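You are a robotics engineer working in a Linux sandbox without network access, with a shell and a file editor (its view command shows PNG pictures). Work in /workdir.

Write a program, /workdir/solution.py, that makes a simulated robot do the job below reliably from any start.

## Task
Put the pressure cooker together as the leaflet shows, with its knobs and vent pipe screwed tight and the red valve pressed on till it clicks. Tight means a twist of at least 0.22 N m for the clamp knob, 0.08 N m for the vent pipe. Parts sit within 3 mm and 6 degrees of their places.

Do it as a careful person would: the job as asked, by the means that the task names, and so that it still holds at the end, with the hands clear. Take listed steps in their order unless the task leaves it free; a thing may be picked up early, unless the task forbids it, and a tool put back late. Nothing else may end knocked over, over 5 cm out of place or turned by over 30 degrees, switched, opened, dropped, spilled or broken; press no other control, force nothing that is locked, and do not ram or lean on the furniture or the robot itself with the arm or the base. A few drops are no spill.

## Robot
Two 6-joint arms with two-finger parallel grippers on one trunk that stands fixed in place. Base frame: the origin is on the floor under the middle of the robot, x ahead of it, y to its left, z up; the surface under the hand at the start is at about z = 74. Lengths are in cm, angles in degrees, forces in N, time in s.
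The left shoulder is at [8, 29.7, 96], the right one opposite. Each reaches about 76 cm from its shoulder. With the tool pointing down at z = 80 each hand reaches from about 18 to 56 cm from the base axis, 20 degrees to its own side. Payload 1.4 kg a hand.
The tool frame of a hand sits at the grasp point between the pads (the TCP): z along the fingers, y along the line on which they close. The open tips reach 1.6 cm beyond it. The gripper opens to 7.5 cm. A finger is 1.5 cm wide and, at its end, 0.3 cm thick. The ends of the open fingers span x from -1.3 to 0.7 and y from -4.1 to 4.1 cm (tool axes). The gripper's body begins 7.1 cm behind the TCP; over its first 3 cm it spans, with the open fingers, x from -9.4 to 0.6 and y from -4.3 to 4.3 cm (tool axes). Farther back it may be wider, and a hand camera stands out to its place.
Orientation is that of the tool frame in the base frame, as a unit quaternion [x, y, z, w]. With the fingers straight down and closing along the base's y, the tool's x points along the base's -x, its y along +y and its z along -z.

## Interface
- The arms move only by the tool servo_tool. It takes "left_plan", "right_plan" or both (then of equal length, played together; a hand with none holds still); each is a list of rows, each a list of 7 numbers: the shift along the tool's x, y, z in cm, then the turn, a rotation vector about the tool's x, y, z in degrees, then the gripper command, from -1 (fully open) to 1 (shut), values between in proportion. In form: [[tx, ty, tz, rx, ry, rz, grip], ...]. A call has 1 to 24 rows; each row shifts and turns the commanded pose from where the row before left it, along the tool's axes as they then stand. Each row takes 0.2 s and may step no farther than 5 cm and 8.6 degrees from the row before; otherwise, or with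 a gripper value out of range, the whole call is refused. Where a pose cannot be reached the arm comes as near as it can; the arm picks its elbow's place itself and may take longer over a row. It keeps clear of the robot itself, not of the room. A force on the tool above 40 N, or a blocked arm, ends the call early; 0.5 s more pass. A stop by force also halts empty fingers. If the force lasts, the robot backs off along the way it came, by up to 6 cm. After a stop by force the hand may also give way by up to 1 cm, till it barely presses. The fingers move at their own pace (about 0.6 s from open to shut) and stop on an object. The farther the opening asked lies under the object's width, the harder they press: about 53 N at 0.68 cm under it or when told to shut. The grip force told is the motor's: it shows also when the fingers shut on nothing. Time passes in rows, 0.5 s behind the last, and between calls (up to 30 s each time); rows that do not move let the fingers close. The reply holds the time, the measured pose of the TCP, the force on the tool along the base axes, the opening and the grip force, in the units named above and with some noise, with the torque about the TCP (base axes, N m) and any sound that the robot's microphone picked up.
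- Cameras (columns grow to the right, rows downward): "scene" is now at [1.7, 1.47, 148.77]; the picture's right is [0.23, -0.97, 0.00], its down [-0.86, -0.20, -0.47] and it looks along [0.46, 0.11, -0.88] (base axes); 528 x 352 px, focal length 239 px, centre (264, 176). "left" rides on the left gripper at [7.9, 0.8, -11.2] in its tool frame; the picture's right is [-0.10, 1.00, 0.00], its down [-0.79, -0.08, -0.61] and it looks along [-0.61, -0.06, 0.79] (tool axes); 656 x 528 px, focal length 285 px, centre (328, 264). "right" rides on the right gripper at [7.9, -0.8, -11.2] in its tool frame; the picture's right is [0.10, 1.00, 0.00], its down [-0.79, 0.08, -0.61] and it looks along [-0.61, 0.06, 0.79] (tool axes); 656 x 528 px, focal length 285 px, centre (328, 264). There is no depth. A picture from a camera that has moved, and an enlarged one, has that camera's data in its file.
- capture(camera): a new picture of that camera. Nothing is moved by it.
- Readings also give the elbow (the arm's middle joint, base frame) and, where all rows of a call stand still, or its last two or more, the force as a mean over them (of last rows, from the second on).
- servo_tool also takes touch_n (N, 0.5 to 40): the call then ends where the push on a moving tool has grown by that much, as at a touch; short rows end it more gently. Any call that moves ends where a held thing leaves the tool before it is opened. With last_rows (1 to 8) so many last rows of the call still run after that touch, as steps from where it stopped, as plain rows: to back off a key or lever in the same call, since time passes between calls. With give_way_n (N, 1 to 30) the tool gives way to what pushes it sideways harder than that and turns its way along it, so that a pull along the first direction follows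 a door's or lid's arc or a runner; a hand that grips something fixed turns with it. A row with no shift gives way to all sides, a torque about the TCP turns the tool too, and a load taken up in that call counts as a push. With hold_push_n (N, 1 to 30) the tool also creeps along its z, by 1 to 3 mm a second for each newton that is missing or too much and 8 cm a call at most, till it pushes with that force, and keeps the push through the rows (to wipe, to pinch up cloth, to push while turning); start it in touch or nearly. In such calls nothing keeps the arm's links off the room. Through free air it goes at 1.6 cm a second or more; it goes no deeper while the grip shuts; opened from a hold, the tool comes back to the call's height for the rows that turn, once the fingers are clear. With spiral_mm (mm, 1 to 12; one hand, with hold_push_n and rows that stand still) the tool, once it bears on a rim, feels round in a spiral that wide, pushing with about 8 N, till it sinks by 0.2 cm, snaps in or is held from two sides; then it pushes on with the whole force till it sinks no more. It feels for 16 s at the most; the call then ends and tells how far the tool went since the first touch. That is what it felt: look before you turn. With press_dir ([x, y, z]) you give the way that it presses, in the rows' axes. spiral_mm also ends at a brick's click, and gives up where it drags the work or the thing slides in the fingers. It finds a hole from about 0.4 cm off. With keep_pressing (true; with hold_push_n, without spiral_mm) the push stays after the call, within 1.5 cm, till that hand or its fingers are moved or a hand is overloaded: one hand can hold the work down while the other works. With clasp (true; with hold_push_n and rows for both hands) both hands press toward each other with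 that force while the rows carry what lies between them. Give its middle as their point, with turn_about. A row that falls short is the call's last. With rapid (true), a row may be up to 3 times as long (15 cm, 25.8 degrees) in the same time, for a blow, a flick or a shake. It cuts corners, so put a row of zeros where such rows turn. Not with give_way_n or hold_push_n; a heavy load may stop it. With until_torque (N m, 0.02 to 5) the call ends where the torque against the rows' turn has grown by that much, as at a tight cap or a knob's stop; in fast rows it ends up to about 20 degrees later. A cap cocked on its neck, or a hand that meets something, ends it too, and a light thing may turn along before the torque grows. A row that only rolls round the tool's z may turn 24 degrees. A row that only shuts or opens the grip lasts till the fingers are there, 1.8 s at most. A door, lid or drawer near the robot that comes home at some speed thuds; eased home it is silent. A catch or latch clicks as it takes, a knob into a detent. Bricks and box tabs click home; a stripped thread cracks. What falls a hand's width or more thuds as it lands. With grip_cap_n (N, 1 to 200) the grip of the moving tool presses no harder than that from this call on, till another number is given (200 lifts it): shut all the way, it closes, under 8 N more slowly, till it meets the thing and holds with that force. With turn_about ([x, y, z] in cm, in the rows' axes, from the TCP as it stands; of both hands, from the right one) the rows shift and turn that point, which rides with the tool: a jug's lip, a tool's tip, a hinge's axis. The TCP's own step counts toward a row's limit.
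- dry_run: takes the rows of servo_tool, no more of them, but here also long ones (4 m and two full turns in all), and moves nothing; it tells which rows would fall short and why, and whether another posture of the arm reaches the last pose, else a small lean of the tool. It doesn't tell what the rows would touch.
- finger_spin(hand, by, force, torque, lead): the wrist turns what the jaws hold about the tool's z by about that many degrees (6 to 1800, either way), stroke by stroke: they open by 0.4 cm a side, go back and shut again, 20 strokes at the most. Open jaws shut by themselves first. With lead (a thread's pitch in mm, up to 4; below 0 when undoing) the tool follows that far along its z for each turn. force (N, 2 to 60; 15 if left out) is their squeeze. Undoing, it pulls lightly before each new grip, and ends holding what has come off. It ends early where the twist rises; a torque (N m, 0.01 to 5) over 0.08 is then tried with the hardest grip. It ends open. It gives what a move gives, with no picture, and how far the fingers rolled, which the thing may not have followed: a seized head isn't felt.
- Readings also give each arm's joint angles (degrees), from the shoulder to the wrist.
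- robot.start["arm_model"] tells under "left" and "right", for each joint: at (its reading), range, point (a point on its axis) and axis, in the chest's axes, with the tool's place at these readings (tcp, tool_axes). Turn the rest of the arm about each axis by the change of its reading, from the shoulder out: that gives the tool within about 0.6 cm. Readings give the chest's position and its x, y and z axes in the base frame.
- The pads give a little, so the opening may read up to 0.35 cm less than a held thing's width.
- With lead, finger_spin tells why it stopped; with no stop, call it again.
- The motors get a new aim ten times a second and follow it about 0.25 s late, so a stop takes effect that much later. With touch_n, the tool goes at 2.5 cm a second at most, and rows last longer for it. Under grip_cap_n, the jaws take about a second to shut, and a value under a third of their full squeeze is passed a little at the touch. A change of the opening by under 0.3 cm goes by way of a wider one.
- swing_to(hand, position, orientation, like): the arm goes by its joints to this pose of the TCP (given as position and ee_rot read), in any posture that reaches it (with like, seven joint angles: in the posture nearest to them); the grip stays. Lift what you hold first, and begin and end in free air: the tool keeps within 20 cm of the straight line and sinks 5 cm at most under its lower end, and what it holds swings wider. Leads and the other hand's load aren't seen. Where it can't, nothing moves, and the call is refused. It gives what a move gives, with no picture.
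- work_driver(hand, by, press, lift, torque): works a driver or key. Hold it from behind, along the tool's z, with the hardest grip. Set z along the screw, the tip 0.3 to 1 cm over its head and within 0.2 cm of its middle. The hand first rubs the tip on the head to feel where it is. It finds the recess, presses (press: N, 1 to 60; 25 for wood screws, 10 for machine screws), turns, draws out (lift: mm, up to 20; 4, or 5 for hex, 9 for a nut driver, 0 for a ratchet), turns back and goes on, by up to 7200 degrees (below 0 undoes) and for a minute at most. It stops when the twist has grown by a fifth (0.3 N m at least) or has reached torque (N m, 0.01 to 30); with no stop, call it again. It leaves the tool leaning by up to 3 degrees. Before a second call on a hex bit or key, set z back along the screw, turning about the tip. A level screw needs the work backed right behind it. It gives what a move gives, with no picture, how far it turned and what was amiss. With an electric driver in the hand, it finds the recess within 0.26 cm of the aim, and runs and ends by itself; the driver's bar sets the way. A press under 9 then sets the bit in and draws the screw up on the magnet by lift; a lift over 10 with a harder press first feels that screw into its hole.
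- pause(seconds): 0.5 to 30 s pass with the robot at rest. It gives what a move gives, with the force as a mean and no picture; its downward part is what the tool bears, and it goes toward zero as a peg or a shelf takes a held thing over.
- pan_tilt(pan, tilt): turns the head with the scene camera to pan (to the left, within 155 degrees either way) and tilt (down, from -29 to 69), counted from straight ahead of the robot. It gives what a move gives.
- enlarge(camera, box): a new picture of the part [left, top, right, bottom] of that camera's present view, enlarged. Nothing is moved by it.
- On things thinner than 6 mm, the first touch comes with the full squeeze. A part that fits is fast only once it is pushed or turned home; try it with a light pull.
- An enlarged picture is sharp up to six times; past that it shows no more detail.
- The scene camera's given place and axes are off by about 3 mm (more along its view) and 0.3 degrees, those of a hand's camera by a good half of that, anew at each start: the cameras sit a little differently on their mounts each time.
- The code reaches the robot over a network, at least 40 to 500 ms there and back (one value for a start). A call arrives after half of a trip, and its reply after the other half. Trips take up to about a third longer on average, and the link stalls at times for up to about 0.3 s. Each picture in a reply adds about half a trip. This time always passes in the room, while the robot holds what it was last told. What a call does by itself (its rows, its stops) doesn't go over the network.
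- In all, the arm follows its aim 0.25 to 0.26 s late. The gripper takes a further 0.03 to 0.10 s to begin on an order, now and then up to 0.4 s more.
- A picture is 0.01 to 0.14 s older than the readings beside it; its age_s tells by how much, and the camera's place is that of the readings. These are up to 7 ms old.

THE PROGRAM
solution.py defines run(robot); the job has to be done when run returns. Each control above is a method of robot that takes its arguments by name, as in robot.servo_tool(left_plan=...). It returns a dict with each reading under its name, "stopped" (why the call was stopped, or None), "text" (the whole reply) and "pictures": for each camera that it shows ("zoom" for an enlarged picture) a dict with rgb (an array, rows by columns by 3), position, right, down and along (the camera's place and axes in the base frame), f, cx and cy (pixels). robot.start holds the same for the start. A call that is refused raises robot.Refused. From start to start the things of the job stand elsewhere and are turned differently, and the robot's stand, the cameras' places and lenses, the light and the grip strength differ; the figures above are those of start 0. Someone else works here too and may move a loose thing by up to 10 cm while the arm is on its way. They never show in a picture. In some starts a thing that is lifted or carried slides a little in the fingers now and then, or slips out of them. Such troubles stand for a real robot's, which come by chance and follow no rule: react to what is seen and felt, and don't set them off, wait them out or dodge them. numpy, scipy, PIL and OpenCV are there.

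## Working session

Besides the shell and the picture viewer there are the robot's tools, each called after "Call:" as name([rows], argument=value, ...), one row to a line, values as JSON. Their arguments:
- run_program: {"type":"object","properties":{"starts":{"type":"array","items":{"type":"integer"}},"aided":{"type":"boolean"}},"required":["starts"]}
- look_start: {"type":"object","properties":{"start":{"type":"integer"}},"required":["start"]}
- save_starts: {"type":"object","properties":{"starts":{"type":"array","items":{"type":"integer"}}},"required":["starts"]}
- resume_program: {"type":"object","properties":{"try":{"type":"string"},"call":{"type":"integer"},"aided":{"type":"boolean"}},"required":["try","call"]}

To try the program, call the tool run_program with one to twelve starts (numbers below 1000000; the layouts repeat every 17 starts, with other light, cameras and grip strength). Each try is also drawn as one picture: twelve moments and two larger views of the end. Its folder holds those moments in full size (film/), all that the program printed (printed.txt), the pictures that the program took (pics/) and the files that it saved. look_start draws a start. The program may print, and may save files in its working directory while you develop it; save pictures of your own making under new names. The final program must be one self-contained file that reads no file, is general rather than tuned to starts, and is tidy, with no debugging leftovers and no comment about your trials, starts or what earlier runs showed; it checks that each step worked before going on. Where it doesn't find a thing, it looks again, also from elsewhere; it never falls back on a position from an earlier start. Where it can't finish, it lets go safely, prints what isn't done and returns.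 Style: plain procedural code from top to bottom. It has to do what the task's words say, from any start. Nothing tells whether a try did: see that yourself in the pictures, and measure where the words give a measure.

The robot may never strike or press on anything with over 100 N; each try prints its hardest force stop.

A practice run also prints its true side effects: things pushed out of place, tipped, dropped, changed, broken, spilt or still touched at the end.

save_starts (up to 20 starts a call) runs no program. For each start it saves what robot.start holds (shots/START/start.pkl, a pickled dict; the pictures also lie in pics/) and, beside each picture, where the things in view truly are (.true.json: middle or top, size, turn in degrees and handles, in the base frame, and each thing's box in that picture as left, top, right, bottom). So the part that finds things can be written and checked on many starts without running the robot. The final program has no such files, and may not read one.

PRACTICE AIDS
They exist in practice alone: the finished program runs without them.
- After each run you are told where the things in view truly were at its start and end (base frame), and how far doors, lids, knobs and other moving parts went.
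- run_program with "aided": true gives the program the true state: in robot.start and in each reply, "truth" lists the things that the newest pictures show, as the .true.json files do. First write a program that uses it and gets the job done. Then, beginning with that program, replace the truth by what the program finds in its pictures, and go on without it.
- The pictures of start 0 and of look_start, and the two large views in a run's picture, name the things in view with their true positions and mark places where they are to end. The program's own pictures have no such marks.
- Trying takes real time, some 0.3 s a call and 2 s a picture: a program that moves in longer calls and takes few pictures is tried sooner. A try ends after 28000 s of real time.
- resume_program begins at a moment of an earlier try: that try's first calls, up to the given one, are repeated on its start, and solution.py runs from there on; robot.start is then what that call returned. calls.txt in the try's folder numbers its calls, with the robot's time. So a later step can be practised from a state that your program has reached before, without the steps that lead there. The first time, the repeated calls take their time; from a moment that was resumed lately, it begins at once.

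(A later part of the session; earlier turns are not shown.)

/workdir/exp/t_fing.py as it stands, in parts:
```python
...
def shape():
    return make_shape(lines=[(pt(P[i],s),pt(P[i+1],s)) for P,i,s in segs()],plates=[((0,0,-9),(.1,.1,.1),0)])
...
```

Call:
run_program(starts=[682,684,685,686,687,688,689,690,691,692,694,695])

```text
start 682: the program ran to its end; ended at 1320 s after 842 calls; force stops 0; side effects: none; picture: runs/035_start682/film.png
truly, at the start (base frame, cm): pressure cooker pot middle [55.0, 1.6, 81.5], turned -90.0 degrees; steamer basket middle [44.0, -20.4, 79.1], turned -90.0 degrees; sealing ring middle [60.5, -32.4, 76.4], turned -90.0 degrees; pressure cooker lid middle [59.5, 30.1, 77.9], turned -90.0 degrees; pressure weight middle [38.3, 36.4, 76.6], turned -122.0 degrees; clamp knob middle [40.0, 43.3, 76.5], turned 18.0 degrees; clamp knob middle [36.3, 21.4, 76.5], turned 50.0 degrees; vent pipe middle [39.4, 15.5, 77.2], turned -21.0 degrees; safety valve middle [37.5, 11.6, 76.1], turned 140.0 degrees; draining board middle [53.0, -0.4, 75.0], turned -90.0 degrees
truly, at the end (base frame, cm): pressure cooker pot middle [48.1, 5.7, 81.5], turned -103.0 degrees; sealing ring middle [48.0, 5.7, 85.1], turned -81.0 degrees; pressure cooker lid middle [48.1, 5.7, 87.6], turned -103.0 degrees; pressure weight middle [52.3, 4.7, 91.1], turned -156.0 degrees; clamp knob middle [45.8, -4.4, 87.3], turned -166.0 degrees; clamp knob middle [50.4, 15.8, 87.3], turned -30.0 degrees; vent pipe middle [52.4, 4.7, 89.3], turned -77.0 degrees; safety valve middle [43.8, 6.7, 88.1], turned 150.0 degrees; serving tray middle [2.1, 82.1, 75.0], turned 0.0 degrees
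The cooker is assembled.

start 684: the program ran to its end; ended at 1159 s after 761 calls; force stops 0; side effects: none; picture: runs/035_start684/film.png
truly, at the start (base frame, cm): pressure cooker pot middle [51.5, 5.1, 81.5], turned -90.0 degrees; steamer basket middle [40.5, -16.9, 79.1], turned -90.0 degrees; sealing ring middle [57.0, -28.9, 76.4], turned -90.0 degrees; pressure cooker lid middle [56.0, 33.6, 77.9], turned -90.0 degrees; pressure weight middle [30.7, 20.6, 75.4], turned -55.0 degrees; clamp knob middle [35.8, 43.3, 76.5], turned -54.0 degrees; clamp knob middle [33.3, 37.7, 76.5], turned -51.0 degrees; vent pipe middle [31.0, 30.3, 76.0], turned -118.0 degrees; safety valve middle [30.1, 1.2, 75.0], turned -110.0 degrees; draining board middle [49.5, 3.1, 75.0], turned -90.0 degrees
truly, at the end (base frame, cm): pressure cooker pot middle [48.7, 6.7, 81.5], turned -100.0 degrees; sealing ring middle [48.6, 6.7, 85.1], turned -123.0 degrees; pressure cooker lid middle [48.7, 6.8, 87.6], turned -99.0 degrees; pressure weight middle [52.9, 6.1, 91.1], turned -53.0 degrees; clamp knob middle [46.9, -3.5, 87.3], turned 106.0 degrees; clamp knob middle [50.4, 17.0, 87.3], turned -151.0 degrees; vent pipe middle [53.0, 6.1, 89.3], turned -139.0 degrees; safety valve middle [44.3, 7.5, 88.0], turned -37.0 degrees; serving tray middle [-1.4, 85.6, 75.0], turned 0.0 degrees
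The cooker is assembled.

start 685: the program ran to its end; ended at 1398 s after 769 calls; force stops 0; side effects: none; picture: runs/035_start685/film.png
truly, at the start (base frame, cm): pressure cooker pot middle [55.0, 1.6, 81.5], turned -90.0 degrees; steamer basket middle [44.0, -20.4, 79.1], turned -90.0 degrees; sealing ring middle [60.5, -32.4, 76.4], turned -90.0 degrees; pressure cooker lid middle [59.5, 30.1, 77.9], turned -90.0 degrees; pressure weight middle [44.8, 18.2, 76.6], turned -157.0 degrees; clamp knob middle [38.3, 41.8, 76.5], turned -111.0 degrees; clamp knob middle [34.8, 27.9, 75.5], turned -4.0 degrees; vent pipe middle [33.7, 36.1, 76.0], turned -108.0 degrees; safety valve middle [38.1, 34.4, 76.1], turned -152.0 degrees; draining board middle [53.0, -0.4, 75.0], turned -90.0 degrees
truly, at the end (base frame, cm): pressure cooker pot middle [47.0, 5.8, 81.5], turned -102.0 degrees; sealing ring middle [47.0, 5.8, 85.1], turned -74.0 degrees; pressure cooker lid middle [47.0, 5.8, 87.6], turned -102.0 degrees; pressure weight middle [51.2, 4.9, 91.1], turned -168.0 degrees; clamp knob middle [44.9, -4.4, 87.3], turned 63.0 degrees; clamp knob middle [49.1, 15.9, 87.3], turned -105.0 degrees; vent pipe middle [51.3, 4.8, 89.3], turned -148.0 degrees; safety valve middle [42.7, 6.7, 88.0], turned -172.0 degrees; serving tray middle [2.1, 82.1, 75.0], turned 0.0 degrees
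The cooker is assembled.

start 686: the program ran to its end; ended at 1454 s after 864 calls; force stops 0; side effects: none; picture: runs/035_start686/film.png
truly, at the start (base frame, cm): pressure cooker pot middle [48.0, 8.6, 81.5], turned -90.0 degrees; steamer basket middle [37.0, -13.4, 79.1], turned -90.0 degrees; sealing ring middle [53.5, -25.4, 76.4], turned -90.0 degrees; pressure cooker lid middle [52.5, 37.1, 77.9], turned -90.0 degrees; pressure weight middle [27.5, 15.1, 75.4], turned 175.0 degrees; clamp knob middle [31.3, 45.5, 76.5], turned 147.0 degrees; clamp knob middle [27.6, 34.7, 75.6], turned 125.0 degrees; vent pipe middle [27.4, 26.1, 76.0], turned -28.0 degrees; safety valve middle [33.1, 32.4, 76.1], turned 123.0 degrees; draining board middle [46.0, 6.6, 75.0], turned -90.0 degrees
truly, at the end (base frame, cm): pressure cooker pot middle [48.9, 9.0, 81.5], turned -102.0 degrees; sealing ring middle [48.8, 9.0, 85.1], turned -116.0 degrees; pressure cooker lid middle [48.8, 9.0, 87.6], turned -102.0 degrees; pressure weight middle [53.1, 8.1, 91.1], turned 120.0 degrees; clamp knob middle [46.7, -1.1, 87.3], turned -59.0 degrees; clamp knob middle [51.0, 19.2, 87.3], turned -135.0 degrees; vent pipe middle [53.1, 8.0, 89.3], turned -106.0 degrees; safety valve middle [44.5, 9.9, 88.0], turned 103.0 degrees
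Trying again: the hand does not get to the weight.
Trying again: the left arm was stopped in row 11 (left hand): the held thing left the tool.
The cooker is assembled.

start 687: the program ran to its end; ended at 1790 s after 1196 calls; force stops 0; side effects: none; picture: runs/035_start687/film.png
truly, at the start (base frame, cm): pressure cooker pot middle [62.1, -5.5, 81.5], turned -90.0 degrees; steamer basket middle [47.7, -27.5, 79.1], turned -137.0 degrees; sealing ring middle [67.6, -39.5, 76.4], turned -90.0 degrees; pressure cooker lid middle [66.6, 23.0, 77.9], turned -90.0 degrees; pressure weight middle [41.1, -18.2, 75.4], turned -125.0 degrees; clamp knob middle [46.6, 16.8, 76.5], turned -85.0 degrees; clamp knob middle [53.1, 37.7, 75.5], turned -142.0 degrees; vent pipe middle [50.4, 10.3, 77.2], turned -158.0 degrees; safety valve middle [43.6, 34.7, 76.1], turned 90.0 degrees; draining board middle [60.1, -7.5, 75.0], turned -90.0 degrees
truly, at the end (base frame, cm): pressure cooker pot middle [53.1, 3.7, 81.5], turned -103.0 degrees; sealing ring middle [53.1, 3.8, 85.1], turned -52.0 degrees; pressure cooker lid middle [53.2, 3.7, 87.6], turned -103.0 degrees; pressure weight middle [57.4, 2.8, 91.1], turned -129.0 degrees; clamp knob middle [55.5, 13.9, 87.3], turned -114.0 degrees; clamp knob middle [50.7, -6.4, 87.3], turned -31.0 degrees; vent pipe middle [57.5, 2.7, 89.3], turned -145.0 degrees; safety valve middle [48.9, 4.7, 88.0], turned 54.0 degrees; serving tray middle [9.2, 75.0, 75.0], turned 0.0 degrees
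Trying again: the vent is not where it was.
Trying again: the vent pipe does not go on.
Trying again: the vent has slipped.
The cooker is assembled.

start 688: the program ran to its end; ended at 1271 s after 723 calls; force stops 0; side effects: none; picture: runs/035_start688/film.png
truly, at the start (base frame, cm): pressure cooker pot middle [55.0, 1.6, 81.5], turned -90.0 degrees; steamer basket middle [44.0, -20.4, 79.1], turned -90.0 degrees; sealing ring middle [60.5, -32.4, 76.4], turned -90.0 degrees; pressure cooker lid middle [63.3, 38.7, 77.9], turned -178.0 degrees; pressure weight middle [40.6, 20.9, 76.6], turned 45.0 degrees; clamp knob middle [38.3, 40.9, 76.5], turned -4.0 degrees; clamp knob middle [49.8, 24.6, 76.5], turned -24.0 degrees; vent pipe middle [34.7, 24.6, 76.0], turned 160.0 degrees; safety valve middle [42.8, 33.2, 76.1], turned -147.0 degrees; draining board middle [53.0, -0.4, 75.0], turned -90.0 degrees
truly, at the end (base frame, cm): pressure cooker pot middle [44.9, 3.3, 81.5], turned -102.0 degrees; sealing ring middle [44.9, 3.3, 85.1], turned -50.0 degrees; pressure cooker lid middle [44.9, 3.4, 87.6], turned -102.0 degrees; pressure weight middle [49.1, 2.5, 91.1], turned 28.0 degrees; clamp knob middle [42.7, -6.8, 87.3], turned 75.0 degrees; clamp knob middle [47.1, 13.5, 87.3], turned -103.0 degrees; vent pipe middle [49.2, 2.5, 89.3], turned 143.0 degrees; safety valve middle [40.6, 4.3, 88.0], turned -166.0 degrees; serving tray middle [2.1, 82.1, 75.0], turned 0.0 degrees
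The cooker is assembled.

start 689: the program ran to its end; ended at 1531 s after 1001 calls; force stops 0; side effects: none; picture: runs/035_start689/film.png
truly, at the start (base frame, cm): pressure cooker pot middle [55.0, 1.6, 81.5], turned -90.0 degrees; steamer basket middle [44.0, -20.4, 79.1], turned -90.0 degrees; sealing ring middle [60.5, -32.4, 76.4], turned -90.0 degrees; pressure cooker lid middle [59.5, 30.1, 77.9], turned -90.0 degrees; pressure weight middle [37.6, 13.2, 76.6], turned 57.0 degrees; clamp knob middle [34.8, 27.4, 75.5], turned -12.0 degrees; clamp knob middle [42.5, 30.6, 76.5], turned -90.0 degrees; vent pipe middle [39.5, 45.0, 76.0], turned 77.0 degrees; safety valve middle [33.8, -3.8, 75.0], turned -147.0 degrees; draining board middle [53.0, -0.4, 75.0], turned -90.0 degrees
truly, at the end (base frame, cm): pressure cooker pot middle [49.1, 7.2, 81.5], turned -101.0 degrees; sealing ring middle [49.1, 7.3, 85.1], turned -94.0 degrees; pressure cooker lid middle [49.1, 7.3, 87.6], turned -102.0 degrees; pressure weight middle [53.3, 6.4, 91.1], turned 70.0 degrees; clamp knob middle [51.1, 17.4, 87.3], turned -96.0 degrees; clamp knob middle [47.1, -3.0, 87.3], turned 62.0 degrees; vent pipe middle [53.4, 6.4, 89.3], turned -50.0 degrees; safety valve middle [44.7, 8.2, 88.0], turned -137.0 degrees; serving tray middle [2.1, 82.1, 75.0], turned 0.0 degrees
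Trying again: the weight is not where it was.
The cooker is assembled.

start 690: the program ran to its end; ended at 1134 s after 718 calls; force stops 0; side effects: none; picture: runs/035_start690/film.png
truly, at the start (base frame, cm): pressure cooker pot middle [55.0, 1.6, 81.5], turned -90.0 degrees; steamer basket middle [44.0, -20.4, 79.1], turned -90.0 degrees; sealing ring middle [60.5, -32.4, 76.4], turned -90.0 degrees; pressure cooker lid middle [59.5, 30.1, 77.9], turned -90.0 degrees; pressure weight middle [33.3, 33.0, 75.4], turned -92.0 degrees; clamp knob middle [46.6, 45.0, 75.6], turned 74.0 degrees; clamp knob middle [40.8, 21.7, 76.5], turned 73.0 degrees; vent pipe middle [34.4, 23.0, 76.0], turned -50.0 degrees; safety valve middle [33.9, -10.8, 75.0], turned -8.0 degrees; draining board middle [53.0, -0.4, 75.0], turned -90.0 degrees
truly, at the end (base frame, cm): pressure cooker pot middle [46.8, 3.9, 81.5], turned -104.0 degrees; sealing ring middle [46.7, 3.8, 85.1], turned -73.0 degrees; pressure cooker lid middle [46.8, 3.9, 87.6], turned -104.0 degrees; pressure weight middle [51.0, 2.8, 91.1], turned -17.0 degrees; clamp knob middle [49.2, 14.0, 87.3], turned -155.0 degrees; clamp knob middle [44.3, -6.2, 87.3], turned -75.0 degrees; vent pipe middle [51.0, 2.8, 89.3], turned -63.0 degrees; safety valve middle [42.5, 4.9, 88.0], turned 2.0 degrees; serving tray middle [2.1, 82.1, 75.0], turned 0.0 degrees
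The cooker is assembled.

start 691: the program ran to its end; ended at 726 s after 367 calls; force stops 0; side effects: none; picture: runs/035_start691/film.png
truly, at the start (base frame, cm): pressure cooker pot middle [48.0, 8.6, 81.5], turned -90.0 degrees; steamer basket middle [37.0, -13.4, 79.1], turned -90.0 degrees; sealing ring middle [53.5, -25.4, 76.4], turned -90.0 degrees; pressure cooker lid middle [52.5, 37.1, 77.9], turned -90.0 degrees; pressure weight middle [29.3, 25.7, 76.6], turned -44.0 degrees; clamp knob middle [34.0, 57.7, 75.3], turned 145.0 degrees; clamp knob middle [40.4, 53.7, 75.3], turned -130.0 degrees; vent pipe middle [27.5, 14.4, 76.0], turned -44.0 degrees; safety valve middle [27.7, 45.4, 75.0], turned 166.0 degrees; draining board middle [46.0, 6.6, 75.0], turned -90.0 degrees
truly, at the end (base frame, cm): pressure cooker pot middle [48.0, 8.6, 81.5], turned -90.0 degrees; pressure cooker lid middle [47.9, 8.6, 87.6], turned -90.0 degrees; pressure weight middle [29.3, 25.7, 76.6], turned -44.0 degrees; clamp knob middle [32.4, -3.6, 76.7], turned -62.0 degrees; clamp knob middle [48.0, 19.0, 88.0], turned 118.0 degrees; vent pipe middle [27.5, 14.4, 76.0], turned -44.0 degrees; safety valve middle [27.7, 45.4, 75.0], turned 166.0 degrees
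Trying again: the knob is not where it was.
Trying again: the knob is not where it was.
Trying again: the knob is not where it was.
Trying again: the knob is not where it was.
Trying again: the knob is not where it was.
Trying again: the knob is not where it was.
Trying again: the knob is not where it was.
Trying again: the knob is not where it was.
Trying again: the knob is not where it was.
Trying again: the knob is not where it was.
Trying again: the knob is not where it was.
Stopped: the knob is not where it was. Not done: right knob put on, left knob run down, right knob tightened, left knob tightened, right knob tried again, left knob tried again, vent pipe put on, vent pipe tightened, valve pressed on, weight put on.

start 692: the program ran to its end; ended at 1360 s after 777 calls; force stops 0; side effects: none; picture: runs/035_start692/film.png
truly, at the start (base frame, cm): pressure cooker pot middle [56.1, 8.4, 81.5], turned -90.0 degrees; steamer basket middle [45.0, -13.6, 79.1], turned -90.0 degrees; sealing ring middle [61.4, -25.7, 76.4], turned -90.0 degrees; pressure cooker lid middle [59.0, 48.3, 77.9], turned -47.0 degrees; pressure weight middle [33.8, 32.4, 75.4], turned -92.0 degrees; clamp knob middle [45.8, 34.4, 76.5], turned -63.0 degrees; clamp knob middle [47.9, 40.1, 76.5], turned -148.0 degrees; vent pipe middle [34.1, 42.2, 75.1], turned 77.0 degrees; safety valve middle [41.7, 18.0, 76.1], turned -90.0 degrees; draining board middle [54.1, 6.4, 75.0], turned -90.0 degrees
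truly, at the end (base frame, cm): pressure cooker pot middle [46.6, 9.5, 81.5], turned -103.0 degrees; sealing ring middle [46.6, 9.5, 85.1], turned -81.0 degrees; pressure cooker lid middle [46.6, 9.5, 87.6], turned -103.0 degrees; pressure weight middle [50.8, 8.6, 91.1], turned -30.0 degrees; clamp knob middle [48.9, 19.6, 87.3], turned -158.0 degrees; clamp knob middle [44.2, -0.6, 87.3], turned 11.0 degrees; vent pipe middle [50.9, 8.5, 89.3], turned -133.0 degrees; safety valve middle [42.3, 10.5, 88.1], turned -125.0 degrees; serving tray middle [2.1, 89.1, 75.0], turned 0.0 degrees
The cooker is assembled.

start 694: the program ran to its end; ended at 1655 s after 1058 calls; force stops 0; side effects: none; picture: runs/035_start694/film.png
truly, at the start (base frame, cm): pressure cooker pot middle [62.1, 1.6, 81.5], turned -90.0 degrees; steamer basket middle [47.4, -22.8, 79.1], turned 42.0 degrees; sealing ring middle [67.6, -32.4, 76.4], turned -90.0 degrees; pressure cooker lid middle [66.6, 30.1, 77.9], turned -90.0 degrees; pressure weight middle [43.4, 23.1, 76.6], turned -53.0 degrees; clamp knob middle [43.1, 38.5, 76.5], turned 64.0 degrees; clamp knob middle [49.0, 18.7, 76.5], turned 77.0 degrees; vent pipe middle [52.4, 45.6, 76.0], turned -58.0 degrees; safety valve middle [45.2, 13.6, 76.1], turned 0.0 degrees; draining board middle [60.1, -0.4, 75.0], turned -90.0 degrees
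truly, at the end (base frame, cm): pressure cooker pot middle [51.2, 4.4, 81.5], turned -115.0 degrees; sealing ring middle [51.2, 4.3, 85.1], turned -73.0 degrees; pressure cooker lid middle [51.2, 4.4, 87.6], turned -115.0 degrees; pressure weight middle [43.4, 23.1, 76.6], turned -53.0 degrees; clamp knob middle [55.5, 13.8, 87.3], turned -51.0 degrees; clamp knob middle [46.8, -5.1, 87.3], turned -73.0 degrees; vent pipe middle [55.2, 2.5, 89.3], turned -175.0 degrees; safety valve middle [47.2, 6.2, 88.0], turned -1.0 degrees; serving tray middle [9.2, 82.1, 75.0], turned 0.0 degrees
Trying again: the vent pipe does not go on.
Trying again: the vent pipe does not go on.
Stopped: the valve does not sit straight. Not done: valve pressed on, weight put on.

start 695: the program ran to its end; ended at 1388 s after 779 calls; force stops 0; side effects: none; picture: runs/035_start695/film.png
truly, at the start (base frame, cm): pressure cooker pot middle [51.5, 5.1, 81.5], turned -90.0 degrees; steamer basket middle [40.5, -16.9, 79.1], turned -90.0 degrees; sealing ring middle [57.0, -28.9, 76.4], turned -90.0 degrees; pressure cooker lid middle [56.0, 33.6, 77.9], turned -90.0 degrees; pressure weight middle [34.7, 19.2, 76.6], turned -180.0 degrees; clamp knob middle [33.8, 48.6, 75.4], turned -44.0 degrees; clamp knob middle [31.3, 29.3, 75.5], turned -87.0 degrees; vent pipe middle [43.8, 49.1, 76.0], turned -51.0 degrees; safety valve middle [30.3, -4.2, 75.0], turned -30.0 degrees; draining board middle [49.5, 3.1, 75.0], turned -90.0 degrees
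truly, at the end (base frame, cm): pressure cooker pot middle [49.1, 6.7, 81.5], turned -101.0 degrees; sealing ring middle [49.0, 6.7, 85.1], turned -124.0 degrees; pressure cooker lid middle [49.1, 6.8, 87.6], turned -101.0 degrees; pressure weight middle [53.3, 6.0, 91.1], turned 177.0 degrees; clamp knob middle [47.1, -3.5, 87.3], turned 69.0 degrees; clamp knob middle [51.0, 16.9, 87.3], turned 139.0 degrees; vent pipe middle [53.4, 5.9, 89.3], turned -132.0 degrees; safety valve middle [44.7, 7.6, 88.0], turned 41.0 degrees
Trying again: the vent is not where it was.
The cooker is assembled.
```

```bash
cd /workdir; grep -n "DONE left knob put" runs/035_start691/log.txt; sed -n '/DONE left knob put/,$p' runs/035_start691/log.txt | grep -v resync | cut -c1-260 | head -70
```

```text
114:[160 199s] DONE left knob put on
[160 199s] DONE left knob put on
[162 203s] travel [ 11.98  54.99 100.98] via 0 lack 0.0
[166 208s] SURVEY board:46.0,6.0,75.2 pot:47.9,8.2,75.2y0 right knob:33.8,57.1,76.5/178 vent pipe:27.4,13.8,74.0 valve:27.5,44.8,74.0 weight:29.2,25.1,75.2
[166 208s] === CHECKPOINT 166
[166 208s] plan right knob left 0.0 0.0 lean 0.0 yaw -4 to -180 best there 0.46
[166 208s] set_aside knob left -1.96 from tilt 178 to [32.21 -2.97 77.93] tilt 130 yaw -52 tool [ 0.11  3.28 -3.91] [-20.59 -41.74 -49.7 ]
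[167 218s] travel [33.78 57.06 81.02] via 0 lack 0.0
[170 221s] look OK 2 hand [-0.13 -0.   -0.02] [-0.27 -0.11  0.03] board:0.69/52 knob:0.76/401(0.24) valve:0.77/62 pot
[173 223s] look OK 2 hand [-0.04  0.06 -0.02] [-0.07 -0.    0.05] board:0.69/45 knob:0.79/410 valve:0.77/69 pot
[175 226s] look OK 2 hand [-0.01  0.07 -0.05] [-0.01 -0.15  0.02] board:0.66/30 knob:0.85/105 valve:0.82/64 pot
[177 228s] picked knob gap 3.48
[179 228s] look OK 2 hand [-0.02  0.03 -0.04] [ 0.04 -0.06  0.06] board:0.66/66 knob:0.81/346 valve:0.80/67 pot
[179 228s] hold [-0.16 -0.02  0.57] lean 174.6
[179 228s] travel [32.53 -3.39 80.13] via 97 lack 0.0
[183 236s] look OK 3 hand [-0.4   0.27  0.03] [ 0.23 -0.07  0.05] board:0.62/140 pot:0.77/113 knob:0.79/341(0.44) pot (47.87, 8.18, 0.2)
[189 244s] travel [ 11.98  54.99 100.98] via 94 lack 0.0
[194 251s] SURVEY board:46.0,6.0,75.2 pot:47.9,8.2,75.2y0 right knob:32.8,-4.1,76.8/85 vent pipe:27.4,13.8,74.0 valve:27.4,44.8,74.0 weight:29.2,25.1,75.2
[194 251s] === CHECKPOINT 194
[194 251s] plan right knob right 0.66 0.44 lean 45.0 yaw -51 to 83 best there 0.47
[194 251s] plan right knob left 0.0 0.0 lean 0.0 yaw -51 to -180 best there 0.46
[195 255s] travel [34.28 -5.92 82.57] via 0 lack 0.0
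[198 260s] look FAIL 12 hand [ 0.07  0.09 -0.16] [-0.19 -0.37  0.67] board:0.86/107 pot:0.73/138 lid:0.78/201 knob:0.35/240(1.30) vent:0.83/39 pot (47.86, 8.26, 0.3)
[198 260s] Trying again: the knob is not where it was
[200 266s] travel [ 11.98 -55.01 100.98] via 0 lack 0.0
[204 270s] SURVEY board:46.0,6.0,75.2 pot:47.9,8.2,75.2y0 right knob:32.8,-4.1,76.8/85 vent pipe:27.4,13.8,74.0 valve:27.4,44.8,74.0 weight:29.2,25.1,75.2
[204 270s] === CHECKPOINT 204
[204 270s] plan right knob right 0.4 0.44 lean 45.0 yaw -51 to 83 best there 0.47
[204 270s] plan right knob left 0.0 0.0 lean 0.0 yaw -51 to -180 best there 0.46
[205 274s] travel [34.28 -5.92 82.57] via 0 lack 0.0
[208 279s] look FAIL 12 hand [ 0.06  0.13 -0.15] [-0.33 -0.39  0.61] board:0.87/103 pot:0.73/133(0.13) lid:0.76/172(0.13) knob:0.41/240(0.90) vent:0.84/42 pot (47.84, 8.3, 0.4)
[208 279s] Trying again: the knob is not where it was
[210 287s] travel [ 11.98 -55.01 100.98] via 0 lack 0.0
[214 292s] SURVEY board:46.0,6.0,75.2 pot:47.9,8.2,75.2y0 right knob:32.8,-4.1,76.8/85 vent pipe:27.4,13.8,74.0 valve:27.4,44.8,74.0 weight:29.2,25.1,75.2
[214 292s] === CHECKPOINT 214
[214 292s] plan right knob right 0.24 0.44 lean 45.0 yaw -51 to 83 best there 0.47
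[214 292s] plan right knob left 0.0 0.0 lean 0.0 yaw -51 to -180 best there 0.46
[215 297s] travel [34.28 -5.92 82.57] via 0 lack 0.0
[218 301s] look FAIL 12 hand [ 0.05  0.13 -0.18] [-0.19 -0.53  0.57] board:0.86/103 pot:0.73/135(0.12) lid:0.78/195(0.12) knob:0.47/241(0.82) vent:0.83/43 pot (47.82, 8.28, 0.4)
[218 301s] Trying again: the knob is not where it was
[220 309s] travel [ 11.98 -55.01 100.98] via 0 lack 0.0
[224 313s] SURVEY board:46.0,6.0,75.2 pot:47.9,8.2,75.2y0 right knob:32.8,-4.1,76.8/85 vent pipe:27.4,13.8,74.0 valve:27.4,44.8,74.0 weight:29.2,25.1,75.2
[224 313s] === CHECKPOINT 224
[224 313s] plan right knob right 0.14 0.44 lean 45.0 yaw -51 to 83 best there 0.47
[224 313s] plan right knob left 0.0 0.0 lean 0.0 yaw -51 to -180 best there 0.46
[225 317s] travel [34.28 -5.92 82.57] via 0 lack 0.0
[228 322s] look FAIL 12 hand [ 0.11  0.14 -0.2 ] [-0.29 -0.36  0.64] board:0.87/106 pot:0.73/131(0.14) lid:0.77/175(0.14) knob:0.37/240(0.95) vent:0.83/40 pot (47.83, 8.31, 0.4)
[228 322s] Trying again: the knob is not where it was
[230 329s] travel [ 11.98 -55.01 100.98] via 0 lack 0.0
[234 334s] SURVEY board:46.0,6.0,75.2 pot:47.9,8.2,75.2y0 right knob:32.8,-4.1,76.8/85 vent pipe:27.4,13.8,74.0 valve:27.4,44.8,74.0 weight:29.2,25.1,75.2
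[234 334s] === CHECKPOINT 234
[234 334s] plan right knob right 0.09 0.44 lean 45.0 yaw -51 to 83 best there 0.47
[234 334s] plan right knob left 0.0 0.0 lean 0.0 yaw -51 to -180 best there 0.46
[234 334s] set_aside knob right 0.84 from tilt 85 to [32.88 -3.72 75.23] tilt 10 yaw 112 tool [ 44.67 -21.31 122.66] [-34.2   22.85 108.47]
[235 352s] travel [34.29 -5.94 82.51] via 0 lack 0.0
[239 359s] look FAIL 12 hand [ 0.19 -0.14  0.03] [-0.54 -0.37  0.17] board:0.86/148 pot:0.81/84 lid:0.65/76 knob:0.54/3 knob:0.57/260(1.37) vent:0.64/56 valve:0.66/12 weight:0.85/27 pot (47.9, 8.26, 0.2)
[239 359s] Trying again: the knob is not where it was
[241 366s] travel [ 11.98 -55.01 100.98] via 0 lack 0.0
[246 373s] SURVEY board:46.0,6.0,75.2 pot:47.9,8.2,75.2y0 right knob:32.8,-4.1,76.8/85 vent pipe:27.4,13.8,74.0 valve:27.4,44.8,74.0 weight:29.2,25.1,75.2
[246 373s] === CHECKPOINT 246
[246 373s] plan right knob right 0.09 0.44 lean 45.0 yaw -51 to 83 best there 0.47
[246 373s] plan right knob left 0.0 0.0 lean 0.0 yaw -51 to -180 best there 0.46
[246 373s] set_aside knob right 0.74 from tilt 85 to [32.88 -3.72 75.23] tilt 10 yaw 112 tool [ 44.67 -21.31 122.66] [-34.2   22.85 108.47]
[247 392s] travel [34.29 -5.94 82.51] via 0 lack 0.0
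[251 399s] look FAIL 12 hand [ 0.18 -0.1   0.02] [-0.49 -0.3   0.32] board:0.86/148 pot:0.81/83 lid:0.67/78 knob:0.74/4 knob:0.56/256(1.38) vent:0.62/54 valve:0.81/12 weight:0.83/27 pot (47.9, 8.23, 0.1)
[251 399s] Trying again: the knob is not where it was
[253 405s] travel [ 11.98 -55.01 100.98] via 0 lack 0.0
[258 412s] SURVEY board:46.0,6.0,75.2 pot:47.9,8.2,75.2y0 right knob:32.8,-4.1,76.8/85 vent pipe:27.4,13.8,74.0 valve:27.4,44.8,74.0 weight:29.2,25.1,75.2
[258 412s] === CHECKPOINT 258
[258 412s] plan right knob right 0.09 0.44 lean 45.0 yaw -51 to 83 best there 0.47
[258 412s] plan right knob left 0.0 0.0 lean 0.0 yaw -51 to -180 best there 0.46
```

```bash
cd /workdir; sed -n '/DONE vent pipe tightened/,$p' runs/035_start694/log.txt | grep -v "resync\|travel" | cut -c1-250 | head -120
```

```text
[906 1452s] DONE vent pipe tightened
[913 1461s] SURVEY board:60.2,-0.1,75.2 pot:51.1,4.4,75.3y-24 valve:51.3,37.8,75.4 weight:43.4,23.4,75.2
[913 1461s] === CHECKPOINT 913
[913 1461s] plan valve left 0.99 0.1 lean 15.0 yaw 8 to -25 best there 0.1
[917 1469s] look OK 2 hand [0.02 0.14 0.07] [ 0.06 -0.06 -0.09] board:0.87/85 valve:0.78/319(0.11) pot
[920 1472s] look OK 3 hand [-0.11  0.15  0.1 ] [ 0.09 -0.02  0.06] board:0.87/76 valve:0.77/308 pot
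[924 1477s] look OK 2 hand [ 0.02 -0.05 -0.01] [ 0.03  0.07 -0.12] board:0.87/86 valve:0.86/57 pot
[926 1480s] picked valve gap 1.68
[928 1480s] look OK 2 hand [-0.04  0.01  0.  ] [-0.01  0.12 -0.09] board:0.87/94 valve:0.83/190(0.15) pot
[928 1480s] hold [-0.43  0.19  2.19] lean 15.9
[932 1485s] look OK 2 hand [-0.02  0.03  0.07] [-0.15  0.05 -0.23] board:0.86/286 pot:0.78/329(0.24) lid:0.80/773(0.24) knob:0.86/62(0.24) knob:0.86/154(0.24) vent:0.79/59(0.23) valve:0.85/148 pot (51.13, 4.64, -24.2)
[932 1485s] line_up valve 1.6 miss [-0.01 -0.54  1.52] [-0.69 -0.21 -0.  ]
[937 1489s] look OK 2 hand [-0.05 -0.04 -0.  ] [-0.01  0.   -0.06] board:0.84/268 pot:0.78/326 lid:0.78/755 knob:0.86/66 knob:0.86/126 vent:0.83/61 valve:0.85/151 pot (51.12, 4.65, -24.2)
[937 1489s] line_up valve 1.6 miss [-0.05 -0.01  0.01] [-0.05  0.1   0.  ]
[938 1494s] lowered valve [0.05 0.59 0.23] [-1.5  1.2  1.8]
[939 1495s] press 0.3 [ 0.3 -1.1  6. ]
[940 1496s] call 1 [46.72  6.53 89.81] F [ 1.5 -1.3  7.6] T [0.02 0.   0.01] gap 1.68  
[940 1496s] press 0.6 [ 1.5 -1.3  7.6]
[941 1497s] call 1 [46.72  6.56 89.67] F [ 1.  -0.1 10.9] T [-0.02  0.   -0.02] gap 1.68  
[941 1497s] press 0.9 [ 1.  -0.1 10.9]
[942 1498s] call 1 [46.69  6.51 89.36] F [-0.9  0.3  8.5] T [-0.02  0.01 -0.02] gap 1.68  ['heard: snap']
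[942 1498s] press 1.2 [-0.9  0.3  8.5]
[943 1499s] call 1 [46.74  6.56 89.09] F [-1.9  0.1  7.7] T [ 0.01 -0.03  0.01] gap 1.68  
[943 1499s] press 1.5 [-1.9  0.1  7.7]
[944 1500s] call 1 [46.68  6.51 88.98] F [-0.5  0.6 15.7] T [ 0.01 -0.04  0.02] gap 1.68  
[944 1500s] press 1.8 [-0.5  0.6 15.7]
[945 1500s] call 1 [46.73  6.58 88.92] F [-2.7  0.3 18.8] T [-0.03 -0.1   0.  ] gap 1.68  
[945 1500s] press 2.1 [-2.7  0.3 18.8]
[951 1504s] look OK 2 hand [0.01 0.04 0.04] [-0.03  0.11 -0.23] board:0.85/309 pot:0.78/324 lid:0.80/843 knob:0.86/62 knob:0.86/111 vent:0.85/28 valve:0.79/276 pot (51.12, 4.66, -24.2)
[951 1504s] mounted valve True [ 0.09 -0.04  4.73] True
[951 1504s] come_over valve left 15.0 37.5 -90.0
[954 1514s] look OK 2 hand [-0.02 -0.02  0.01] [ 0.03 -0.13 -0.05] board:0.84/179 pot:0.79/165 lid:0.85/345 knob:0.85/62 knob:0.87/56 vent:0.86/29 valve:0.83/56 pot (51.08, 4.66, -24.4)
[956 1516s] look OK 2 hand [-0.04 -0.02  0.03] [0.01 0.04 0.  ] board:0.85/172 pot:0.79/167 lid:0.85/341 knob:0.86/65 knob:0.87/58 vent:0.87/29 valve:0.82/57 pot (51.08, 4.63, -24.4)
[959 1522s] look OK 2 hand [-0.02  0.12  0.04] [ 0.04 -0.06  0.14] board:0.87/135 pot:0.80/132 lid:0.80/330 knob:0.86/21 knob:0.85/92 vent:0.86/52 valve:0.85/58 weight:0.81/55 pot (51.07, 4.66, -24.1)
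[962 1527s] press 0.3 [-2.9  0.8  4.4]
[963 1528s] call 1 [46.9   6.24 88.97] F [ 0.3 -1.1 11.8] T [ 0.04 -0.04 -0.01] gap 1.67  
[963 1528s] press 0.6 [ 0.3 -1.1 11.8]
[964 1528s] call 1 [46.92  6.28 88.92] F [ 0.3 -0.6 14.4] T [ 0.04 -0.04  0.  ] gap 1.67  
[964 1528s] press 0.9 [ 0.3 -0.6 14.4]
[965 1529s] call 1 [46.91  6.22 88.84] F [ 0.   0.5 16.3] T [ 0.   -0.04 -0.04] gap 1.67  
[965 1529s] press 1.2 [ 0.   0.5 16.3]
[971 1533s] look OK 2 hand [-0.01 -0.03  0.08] [-0.04  0.14  0.1 ] board:0.86/284 pot:0.79/321 lid:0.79/829 knob:0.87/47 knob:0.87/140 vent:0.83/98 valve:0.80/280 weight:0.80/118 pot (51.13, 4.66, -24.0)
[971 1533s] mounted valve True [ 0.08 -0.07  4.98] True
[971 1533s] come_over valve left 15.0 22.5 -67.5
[974 1542s] look OK 2 hand [-0.04 -0.01 -0.06] [ 0.15  0.01 -0.18] board:0.85/180 pot:0.78/165 lid:0.84/338 knob:0.86/61 knob:0.87/59(0.11) vent:0.87/29(0.11) valve:0.83/54(0.10) pot (51.07, 4.58, -24.3)
[976 1544s] look OK 2 hand [-0.   -0.02  0.05] [-0.05 -0.04 -0.04] board:0.84/178 pot:0.79/171 lid:0.85/348 knob:0.86/63 knob:0.87/59 vent:0.86/27 valve:0.79/55 pot (51.06, 4.59, -24.3)
[979 1549s] look OK 2 hand [-0.02 -0.03  0.07] [ 0.13 -0.2   0.06] board:0.85/73 pot:0.84/157(0.14) lid:0.81/317(0.14) knob:0.85/105(0.14) vent:0.85/16(0.14) valve:0.83/59 pot (51.07, 4.72, -24.3)
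[982 1553s] press 0.3 [ 1.4 -0.3  6.7]
[983 1554s] call 1 [46.97  6.57 89.16] F [ 0.8 -0.5  7.3] T [ 0.   -0.03  0.01] gap 1.68  
[983 1554s] press 0.6 [ 0.8 -0.5  7.3]
[984 1555s] call 1 [46.95  6.56 89.09] F [-0.4 -1.4 12.1] T [-0.03 -0.02 -0.03] gap 1.68  
[984 1555s] press 0.9 [-0.4 -1.4 12.1]
[985 1556s] call 1 [46.95  6.55 89.05] F [-0.3 -0.2 14. ] T [ 0.   -0.02 -0.02] gap 1.67  
[985 1556s] press 1.2 [-0.3 -0.2 14. ]
[991 1559s] look OK 2 hand [0.14 0.11 0.03] [-0.04 -0.01 -0.01] board:0.86/236 pot:0.83/375 lid:0.83/839 knob:0.85/126 knob:0.87/54 vent:0.82/114 valve:0.78/280 pot (51.14, 4.67, -24.3)
[991 1559s] mounted valve True [ 0.09 -0.06  4.67] True
[991 1559s] come_over valve left 15.0 30.0 -75.0
[994 1568s] look OK 2 hand [-0.02  0.02 -0.07] [ 0.12  0.18 -0.04] board:0.83/186 pot:0.78/169(0.18) lid:0.85/342(0.18) knob:0.86/62(0.18) knob:0.86/57(0.17) vent:0.86/30(0.18) valve:0.81/57(0.15) pot (51.08, 4.51, -24.4)
[996 1570s] look OK 2 hand [ 0.   -0.02  0.  ] [-0.04  0.02  0.02] board:0.86/179 pot:0.78/171 lid:0.85/340 knob:0.86/62 knob:0.87/59 vent:0.87/28 valve:0.81/57 pot (51.07, 4.53, -24.4)
[999 1575s] look OK 2 hand [-0.02  0.1   0.1 ] [-0.12 -0.12  0.17] board:0.86/161 pot:0.81/155(0.15) lid:0.81/320(0.15) knob:0.85/9(0.18) knob:0.85/97(0.13) vent:0.86/26(0.17) valve:0.83/58(0.17) weight:0.82/61 pot (51.07, 4.67, -24.1)
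[1002 1580s] press 0.3 [ 1.4 -0.5  6.2]
[1003 1580s] call 1 [46.91  6.33 89.04] F [ 0.6 -1.8  9.5] T [ 0.02 -0.01  0.  ] gap 1.67  
[1003 1580s] press 0.6 [ 0.6 -1.8  9.5]
[1004 1582s] call 1 [46.87  6.31 88.98] F [-3.   0.8  9.4] T [-0.02 -0.04  0.  ] gap 1.67  
[1004 1582s] press 0.9 [-3.   0.8  9.4]
[1005 1582s] call 1 [46.85  6.28 88.93] F [ 0.5 -0.7 15.6] T [ 0.   -0.02  0.  ] gap 1.67  
[1005 1582s] press 1.2 [ 0.5 -0.7 15.6]
[1011 1586s] look OK 2 hand [-0.06 -0.09  0.04] [0.05 0.08 0.07] board:0.86/297 pot:0.77/357 lid:0.80/809 knob:0.87/11 knob:0.87/148 vent:0.83/97 valve:0.79/286 weight:0.79/124 pot (51.14, 4.66, -24.1)
[1011 1586s] mounted valve True [ 0.1  -0.07  5.43] True
[1011 1586s] come_over valve left 15.0 15.0 -60.0
[1014 1594s] look OK 2 hand [-0.04 -0.01 -0.06] [ 0.08  0.12 -0.16] board:0.85/184 pot:0.78/165 lid:0.84/346 knob:0.86/59 knob:0.87/57(0.11) vent:0.83/29 valve:0.82/55 pot (51.08, 4.62, -24.4)
[1016 1597s] look OK 2 hand [ 0.02 -0.01  0.02] [ 0.03 -0.13  0.01] board:0.85/175 pot:0.77/172 lid:0.85/344 knob:0.86/62 knob:0.86/59 vent:0.86/28 valve:0.82/55 pot (51.06, 4.58, -24.4)
[1020 1603s] look OK 2 hand [-0.04 -0.02  0.1 ] [ 0.17 -0.04 -0.23] board:0.79/81 pot:0.84/168(0.14) lid:0.80/313(0.14) knob:0.86/103(0.13) vent:0.86/3(0.13) valve:0.83/57 pot (51.09, 4.71, -24.4)
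[1023 1607s] press 0.3 [-2.4  2.3  3.7]
[1024 1608s] call 1 [47.02  6.58 89.1 ] F [-1.2  0.6  8.2] T [ 0.02 -0.03  0.02] gap 1.69  
[1024 1608s] press 0.6 [-1.2  0.6  8.2]
[1025 1609s] call 1 [47.    6.57 89.05] F [-0.3  0.  12.6] T [ 0.02 -0.03 -0.06] gap 1.69  
[1025 1609s] press 0.9 [-0.3  0.  12.6]
[1026 1610s] call 1 [46.97  6.53 88.93] F [-2.7  1.9 13.3] T [ 0.02 -0.06  0.  ] gap 1.69  
[1026 1610s] press 1.2 [-2.7  1.9 13.3]
[1032 1614s] look OK 2 hand [0.13 0.15 0.01] [ 0.03 -0.14  0.09] board:0.85/245 pot:0.82/401 lid:0.83/903 knob:0.85/107 knob:0.86/84(0.10) vent:0.83/70 valve:0.80/282 pot (51.14, 4.67, -24.3)
[1032 1614s] mounted valve True [ 0.08 -0.05  4.74] True
[1032 1614s] come_over valve left 15.0 37.5 -90.0
[1035 1623s] look OK 2 hand [ 0.    0.   -0.04] [-0.11  0.11 -0.02] board:0.85/179 pot:0.79/166(0.14) lid:0.84/342(0.14) knob:0.86/62(0.14) knob:0.86/55(0.14) vent:0.87/31(0.15) valve:0.80/56(0.13) pot (51.08, 4.54, -24.4)
[1038 1626s] look OK 2 hand [ 0.01 -0.01  0.04] [0.05 0.02 0.07] board:0.84/171 pot:0.78/169 lid:0.85/344 knob:0.86/63 knob:0.87/57 vent:0.87/29 valve:0.82/55 pot (51.08, 4.51, -24.4)
[1042 1633s] look OK 2 hand [-0.04  0.08  0.07] [-0.04 -0.08  0.15] board:0.87/139 pot:0.80/131(0.13) lid:0.80/321(0.13) knob:0.86/19(0.15) knob:0.85/101(0.12) vent:0.87/46(0.15) valve:0.84/52(0.15) weight:0.81/55 pot (51.09, 4.64, -24.1)
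[1045 1637s] press 0.3 [-2.3  1.6  3.7]
[1046 1638s] call 1 [46.8   6.19 89.08] F [ 0.5 -2.   9.5] T [ 0.03 -0.04  0.01] gap 1.67  
[1046 1638s] press 0.6 [ 0.5 -2.   9.5]
[1047 1639s] call 1 [46.84  6.22 89.01] F [-2.6  0.9 10. ] T [ 0.   -0.07  0.04] gap 1.67  
[1047 1639s] press 0.9 [-2.6  0.9 10. ]
[1048 1640s] call 1 [46.79  6.18 88.94] F [-0.1 -0.4 16.7] T [ 0.01 -0.07 -0.01] gap 1.67  
[1048 1640s] press 1.2 [-0.1 -0.4 16.7]
[1054 1644s] look OK 2 hand [-0.02  0.12 -0.03] [0.03 0.21 0.23] board:0.86/282 pot:0.80/325 lid:0.79/821 knob:0.87/43 knob:0.87/137 vent:0.83/86 valve:0.78/279(0.11) weight:0.79/111 pot (51.14, 4.65, -24.2)
[1054 1644s] mounted valve True [ 0.1  -0.09  5.16] True
[1057 1655s] FINAL [] real 3032 cpu 274 {'servo_tool': (676, 2110.8), 'pan_tilt': (1, 1.8), 'capture': (188, 273.7), 'enlarge': (193, 232.8)}
```

```bash
cd /workdir; for r in 033 035; do grep -H "mounted valve" runs/${r}_*/log.txt | sed 's/.*runs.//; s/.log.txt//' | awk '{print $1,$6,$7,$8,$9,$10}' | head -24; done; for s in 682 684 685 686 687 688 689 690 692 695; do echo $s; sed -n '/lowered valve/,/mounted valve/p' runs/035_start$s/log.txt | grep -E "call|press|lowered" | python3 -c "
import sys,re
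out=[];z=None
for l in sys.stdin:
    if 'lowered' in l: out.append('h'+l.split('[')[2].split()[1])
    m=re.search(r'call \d+ \[\s*\S+\s+\S+\s+([\d.]+)',l)
    if m: z=m[1]+('*' if 'snap' in l else '')
    m=re.search(r'press (\S+) \[\s*\S+\s+\S+\s+([-\d.]+)',l)
    if m: out.append(f'{z}/{m[2]}'); z=None
print('  ',' '.join(out))"; done
```

```text
033_start510:[740 [0.07 0.36 1.64] True 
033_start511:[743 [0.08 0.23 0.82] True 
033_start513:[735 [0.07 0.23 0.67] True 
033_start516:[725 [0.08 0.36 0.31] True 
033_start517:[897 [0.08 0.3 1.58] True 
033_start520:[646 [0.08 0.3 1.31] True 
033_start521:[748 [0.09 0.27 0.49] True 
033_start522:[767 [0.09 0.32 0.83] True 
033_start523:[777 [0.02 0.24 1.83] True 
033_start524:[863 [0.04 0.23 1.14] True 
033_start526:[759 [0.07 0.3 2.36] True 
033_start534:[840 [0.05 0.19 0.44] True 
035_start682:[795 [0.01 0.04 3.2 ] True
035_start684:[695 [ 0.13 -0. 3.87] True
035_start685:[733 [0.03 0.03 3.74] True 
035_start686:[750 [0.02 0.06 3.66] True 
035_start687:[1111 [ 0.04 -0.03 4.32] True
035_start688:[684 [ 0.05 -0. 4.02] True
035_start689:[893 [ 0.07 -0.03 5.08] True
035_start689:[915 [ 0.05 -0.05 4.55] True
035_start689:[938 [0.04 0.01 2.59] True 
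035_start690:[645 [ 0.05 -0.03 4.17] True
035_start692:[712 [0.01 0.03 2.95] True 
035_start694:[951 [ 0.09 -0.04 4.73] True
035_start694:[971 [ 0.08 -0.07 4.98] True
035_start694:[991 [ 0.09 -0.06 4.67] True
035_start694:[1011 [ 0.1 -0.07 5.43] True
035_start694:[1032 [ 0.08 -0.05 4.74] True
035_start694:[1054 [ 0.1 -0.09 5.16] True
035_start695:[734 [0.04 0.02 3.8 ] True
682
   h0.56 None/4.3 89.74/6.9 89.44/8. 89.24*/8.7 89.07/9. 89.02/15.8 88.92/18.7
684
   h0.59 None/5.1 89.65/9. 89.45/8.5 89.2*/7.6 89.04/11.4 88.95/15.1 88.91/17.3
685
   h0.61 None/4.7 89.85/7.9 89.66/7.6 89.39*/8.1 89.18/9.1 89.07/13.5 89.02/16.2
686
   h0.6 None/6.5 89.86/10.7 89.6/8.5 89.25*/9.8 89.22/14.3 89.14/17.5 89.06/22.3
687
   h0.59 None/4. None/5.5 89.68/7.8 89.3*/8.9 89.16/11.2 89.08/14.6 88.96/15.9
688
   h0.66 None/4. 90.12/8.1 None/5.9 89.55*/9.1 89.4/9.5 89.32/16.4 89.27/18.3
689
   h0.63 None/6.2 89.55/8.9 89.3/8.9 89.02*/7.1 88.88/11.2 88.8/15.9 88.75/18.4
690
   h0.58 89.67/7.7 89.49/7.1 89.22*/7. 88.98/7.4 88.91/13.2 88.85/15.
692
   h0.64 None/6. 89.91/10. 89.65*/7.8 89.33/7.1 89.26/14.6 89.21/16.8
695
   h0.62 None/4.6 89.96/8.3 89.86/11. 89.53*/8.5 89.3/10.1 89.21/13.9 89.14/17.2
```

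```bash
cd /workdir; python3 - <<'E'
import cv2,numpy as np,glob
d='runs/035_start691/looks/'
print(sorted(glob.glob(d+'*'))[-34:-20])
ims=[cv2.imread(d+n) for n in ('0194_cands.jpg','0198_right.jpg','0239_right.jpg')]
W=max(i.shape[1] for i in ims)
cv2.imwrite('/tmp/m.png',np.vstack([np.pad(i,((0,0),(0,W-i.shape[1]),(0,0))) for i in ims]))
E
grep -n "cand" runs/035_start691/log.txt | tail -4 | cut -c1-200
```

```text
['runs/035_start691/looks/0198_right.jpg', 'runs/035_start691/looks/0204_survey.jpg', 'runs/035_start691/looks/0208_right.jpg', 'runs/035_start691/looks/0214_survey.jpg', 'runs/035_start691/looks/0218_right.jpg', 'runs/035_start691/looks/0224_survey.jpg', 'runs/035_start691/looks/0228_right.jpg', 'runs/035_start691/looks/0234_survey.jpg', 'runs/035_start691/looks/0239_right.jpg', 'runs/035_start691/looks/0246_survey.jpg', 'runs/035_start691/looks/0251_right.jpg', 'runs/035_start691/looks/0258_survey.jpg', 'runs/035_start691/looks/0263_right.jpg', 'runs/035_start691/looks/0270_survey.jpg']
7:[14 7s] cand [39.81 52.64] knob 28 0.83/74 tilt 1 margin 1 | weight 16 0.64/82 tilt 104 margin 0
8:[15 7s] cand [26.81 13.44] vent 25 0.87/61 tilt 1 margin 19
9:[16 7s] cand [29.41 25.44] knob 14 0.62/83 tilt 89 margin 1 | weight 37 0.80/106 tilt 1 margin 18
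208:[283 488s] cand [34.59 -5.58] knob 42 0.86/101 tilt 179 margin 13 | weight 26 0.75/86 tilt 160 margin 2[ WARN:0@0.022] global loadsave.cpp:275 findDecoder imread_('runs/035_start691/looks/0194_cands.jpg'): can't open/read file: check file path/integrity
Traceback (most recent call last):
  File "<stdin>", line 5, in <module>
  File "<stdin>", line 5, in <genexpr>
AttributeError: 'NoneType' object has no attribute 'shape'
```

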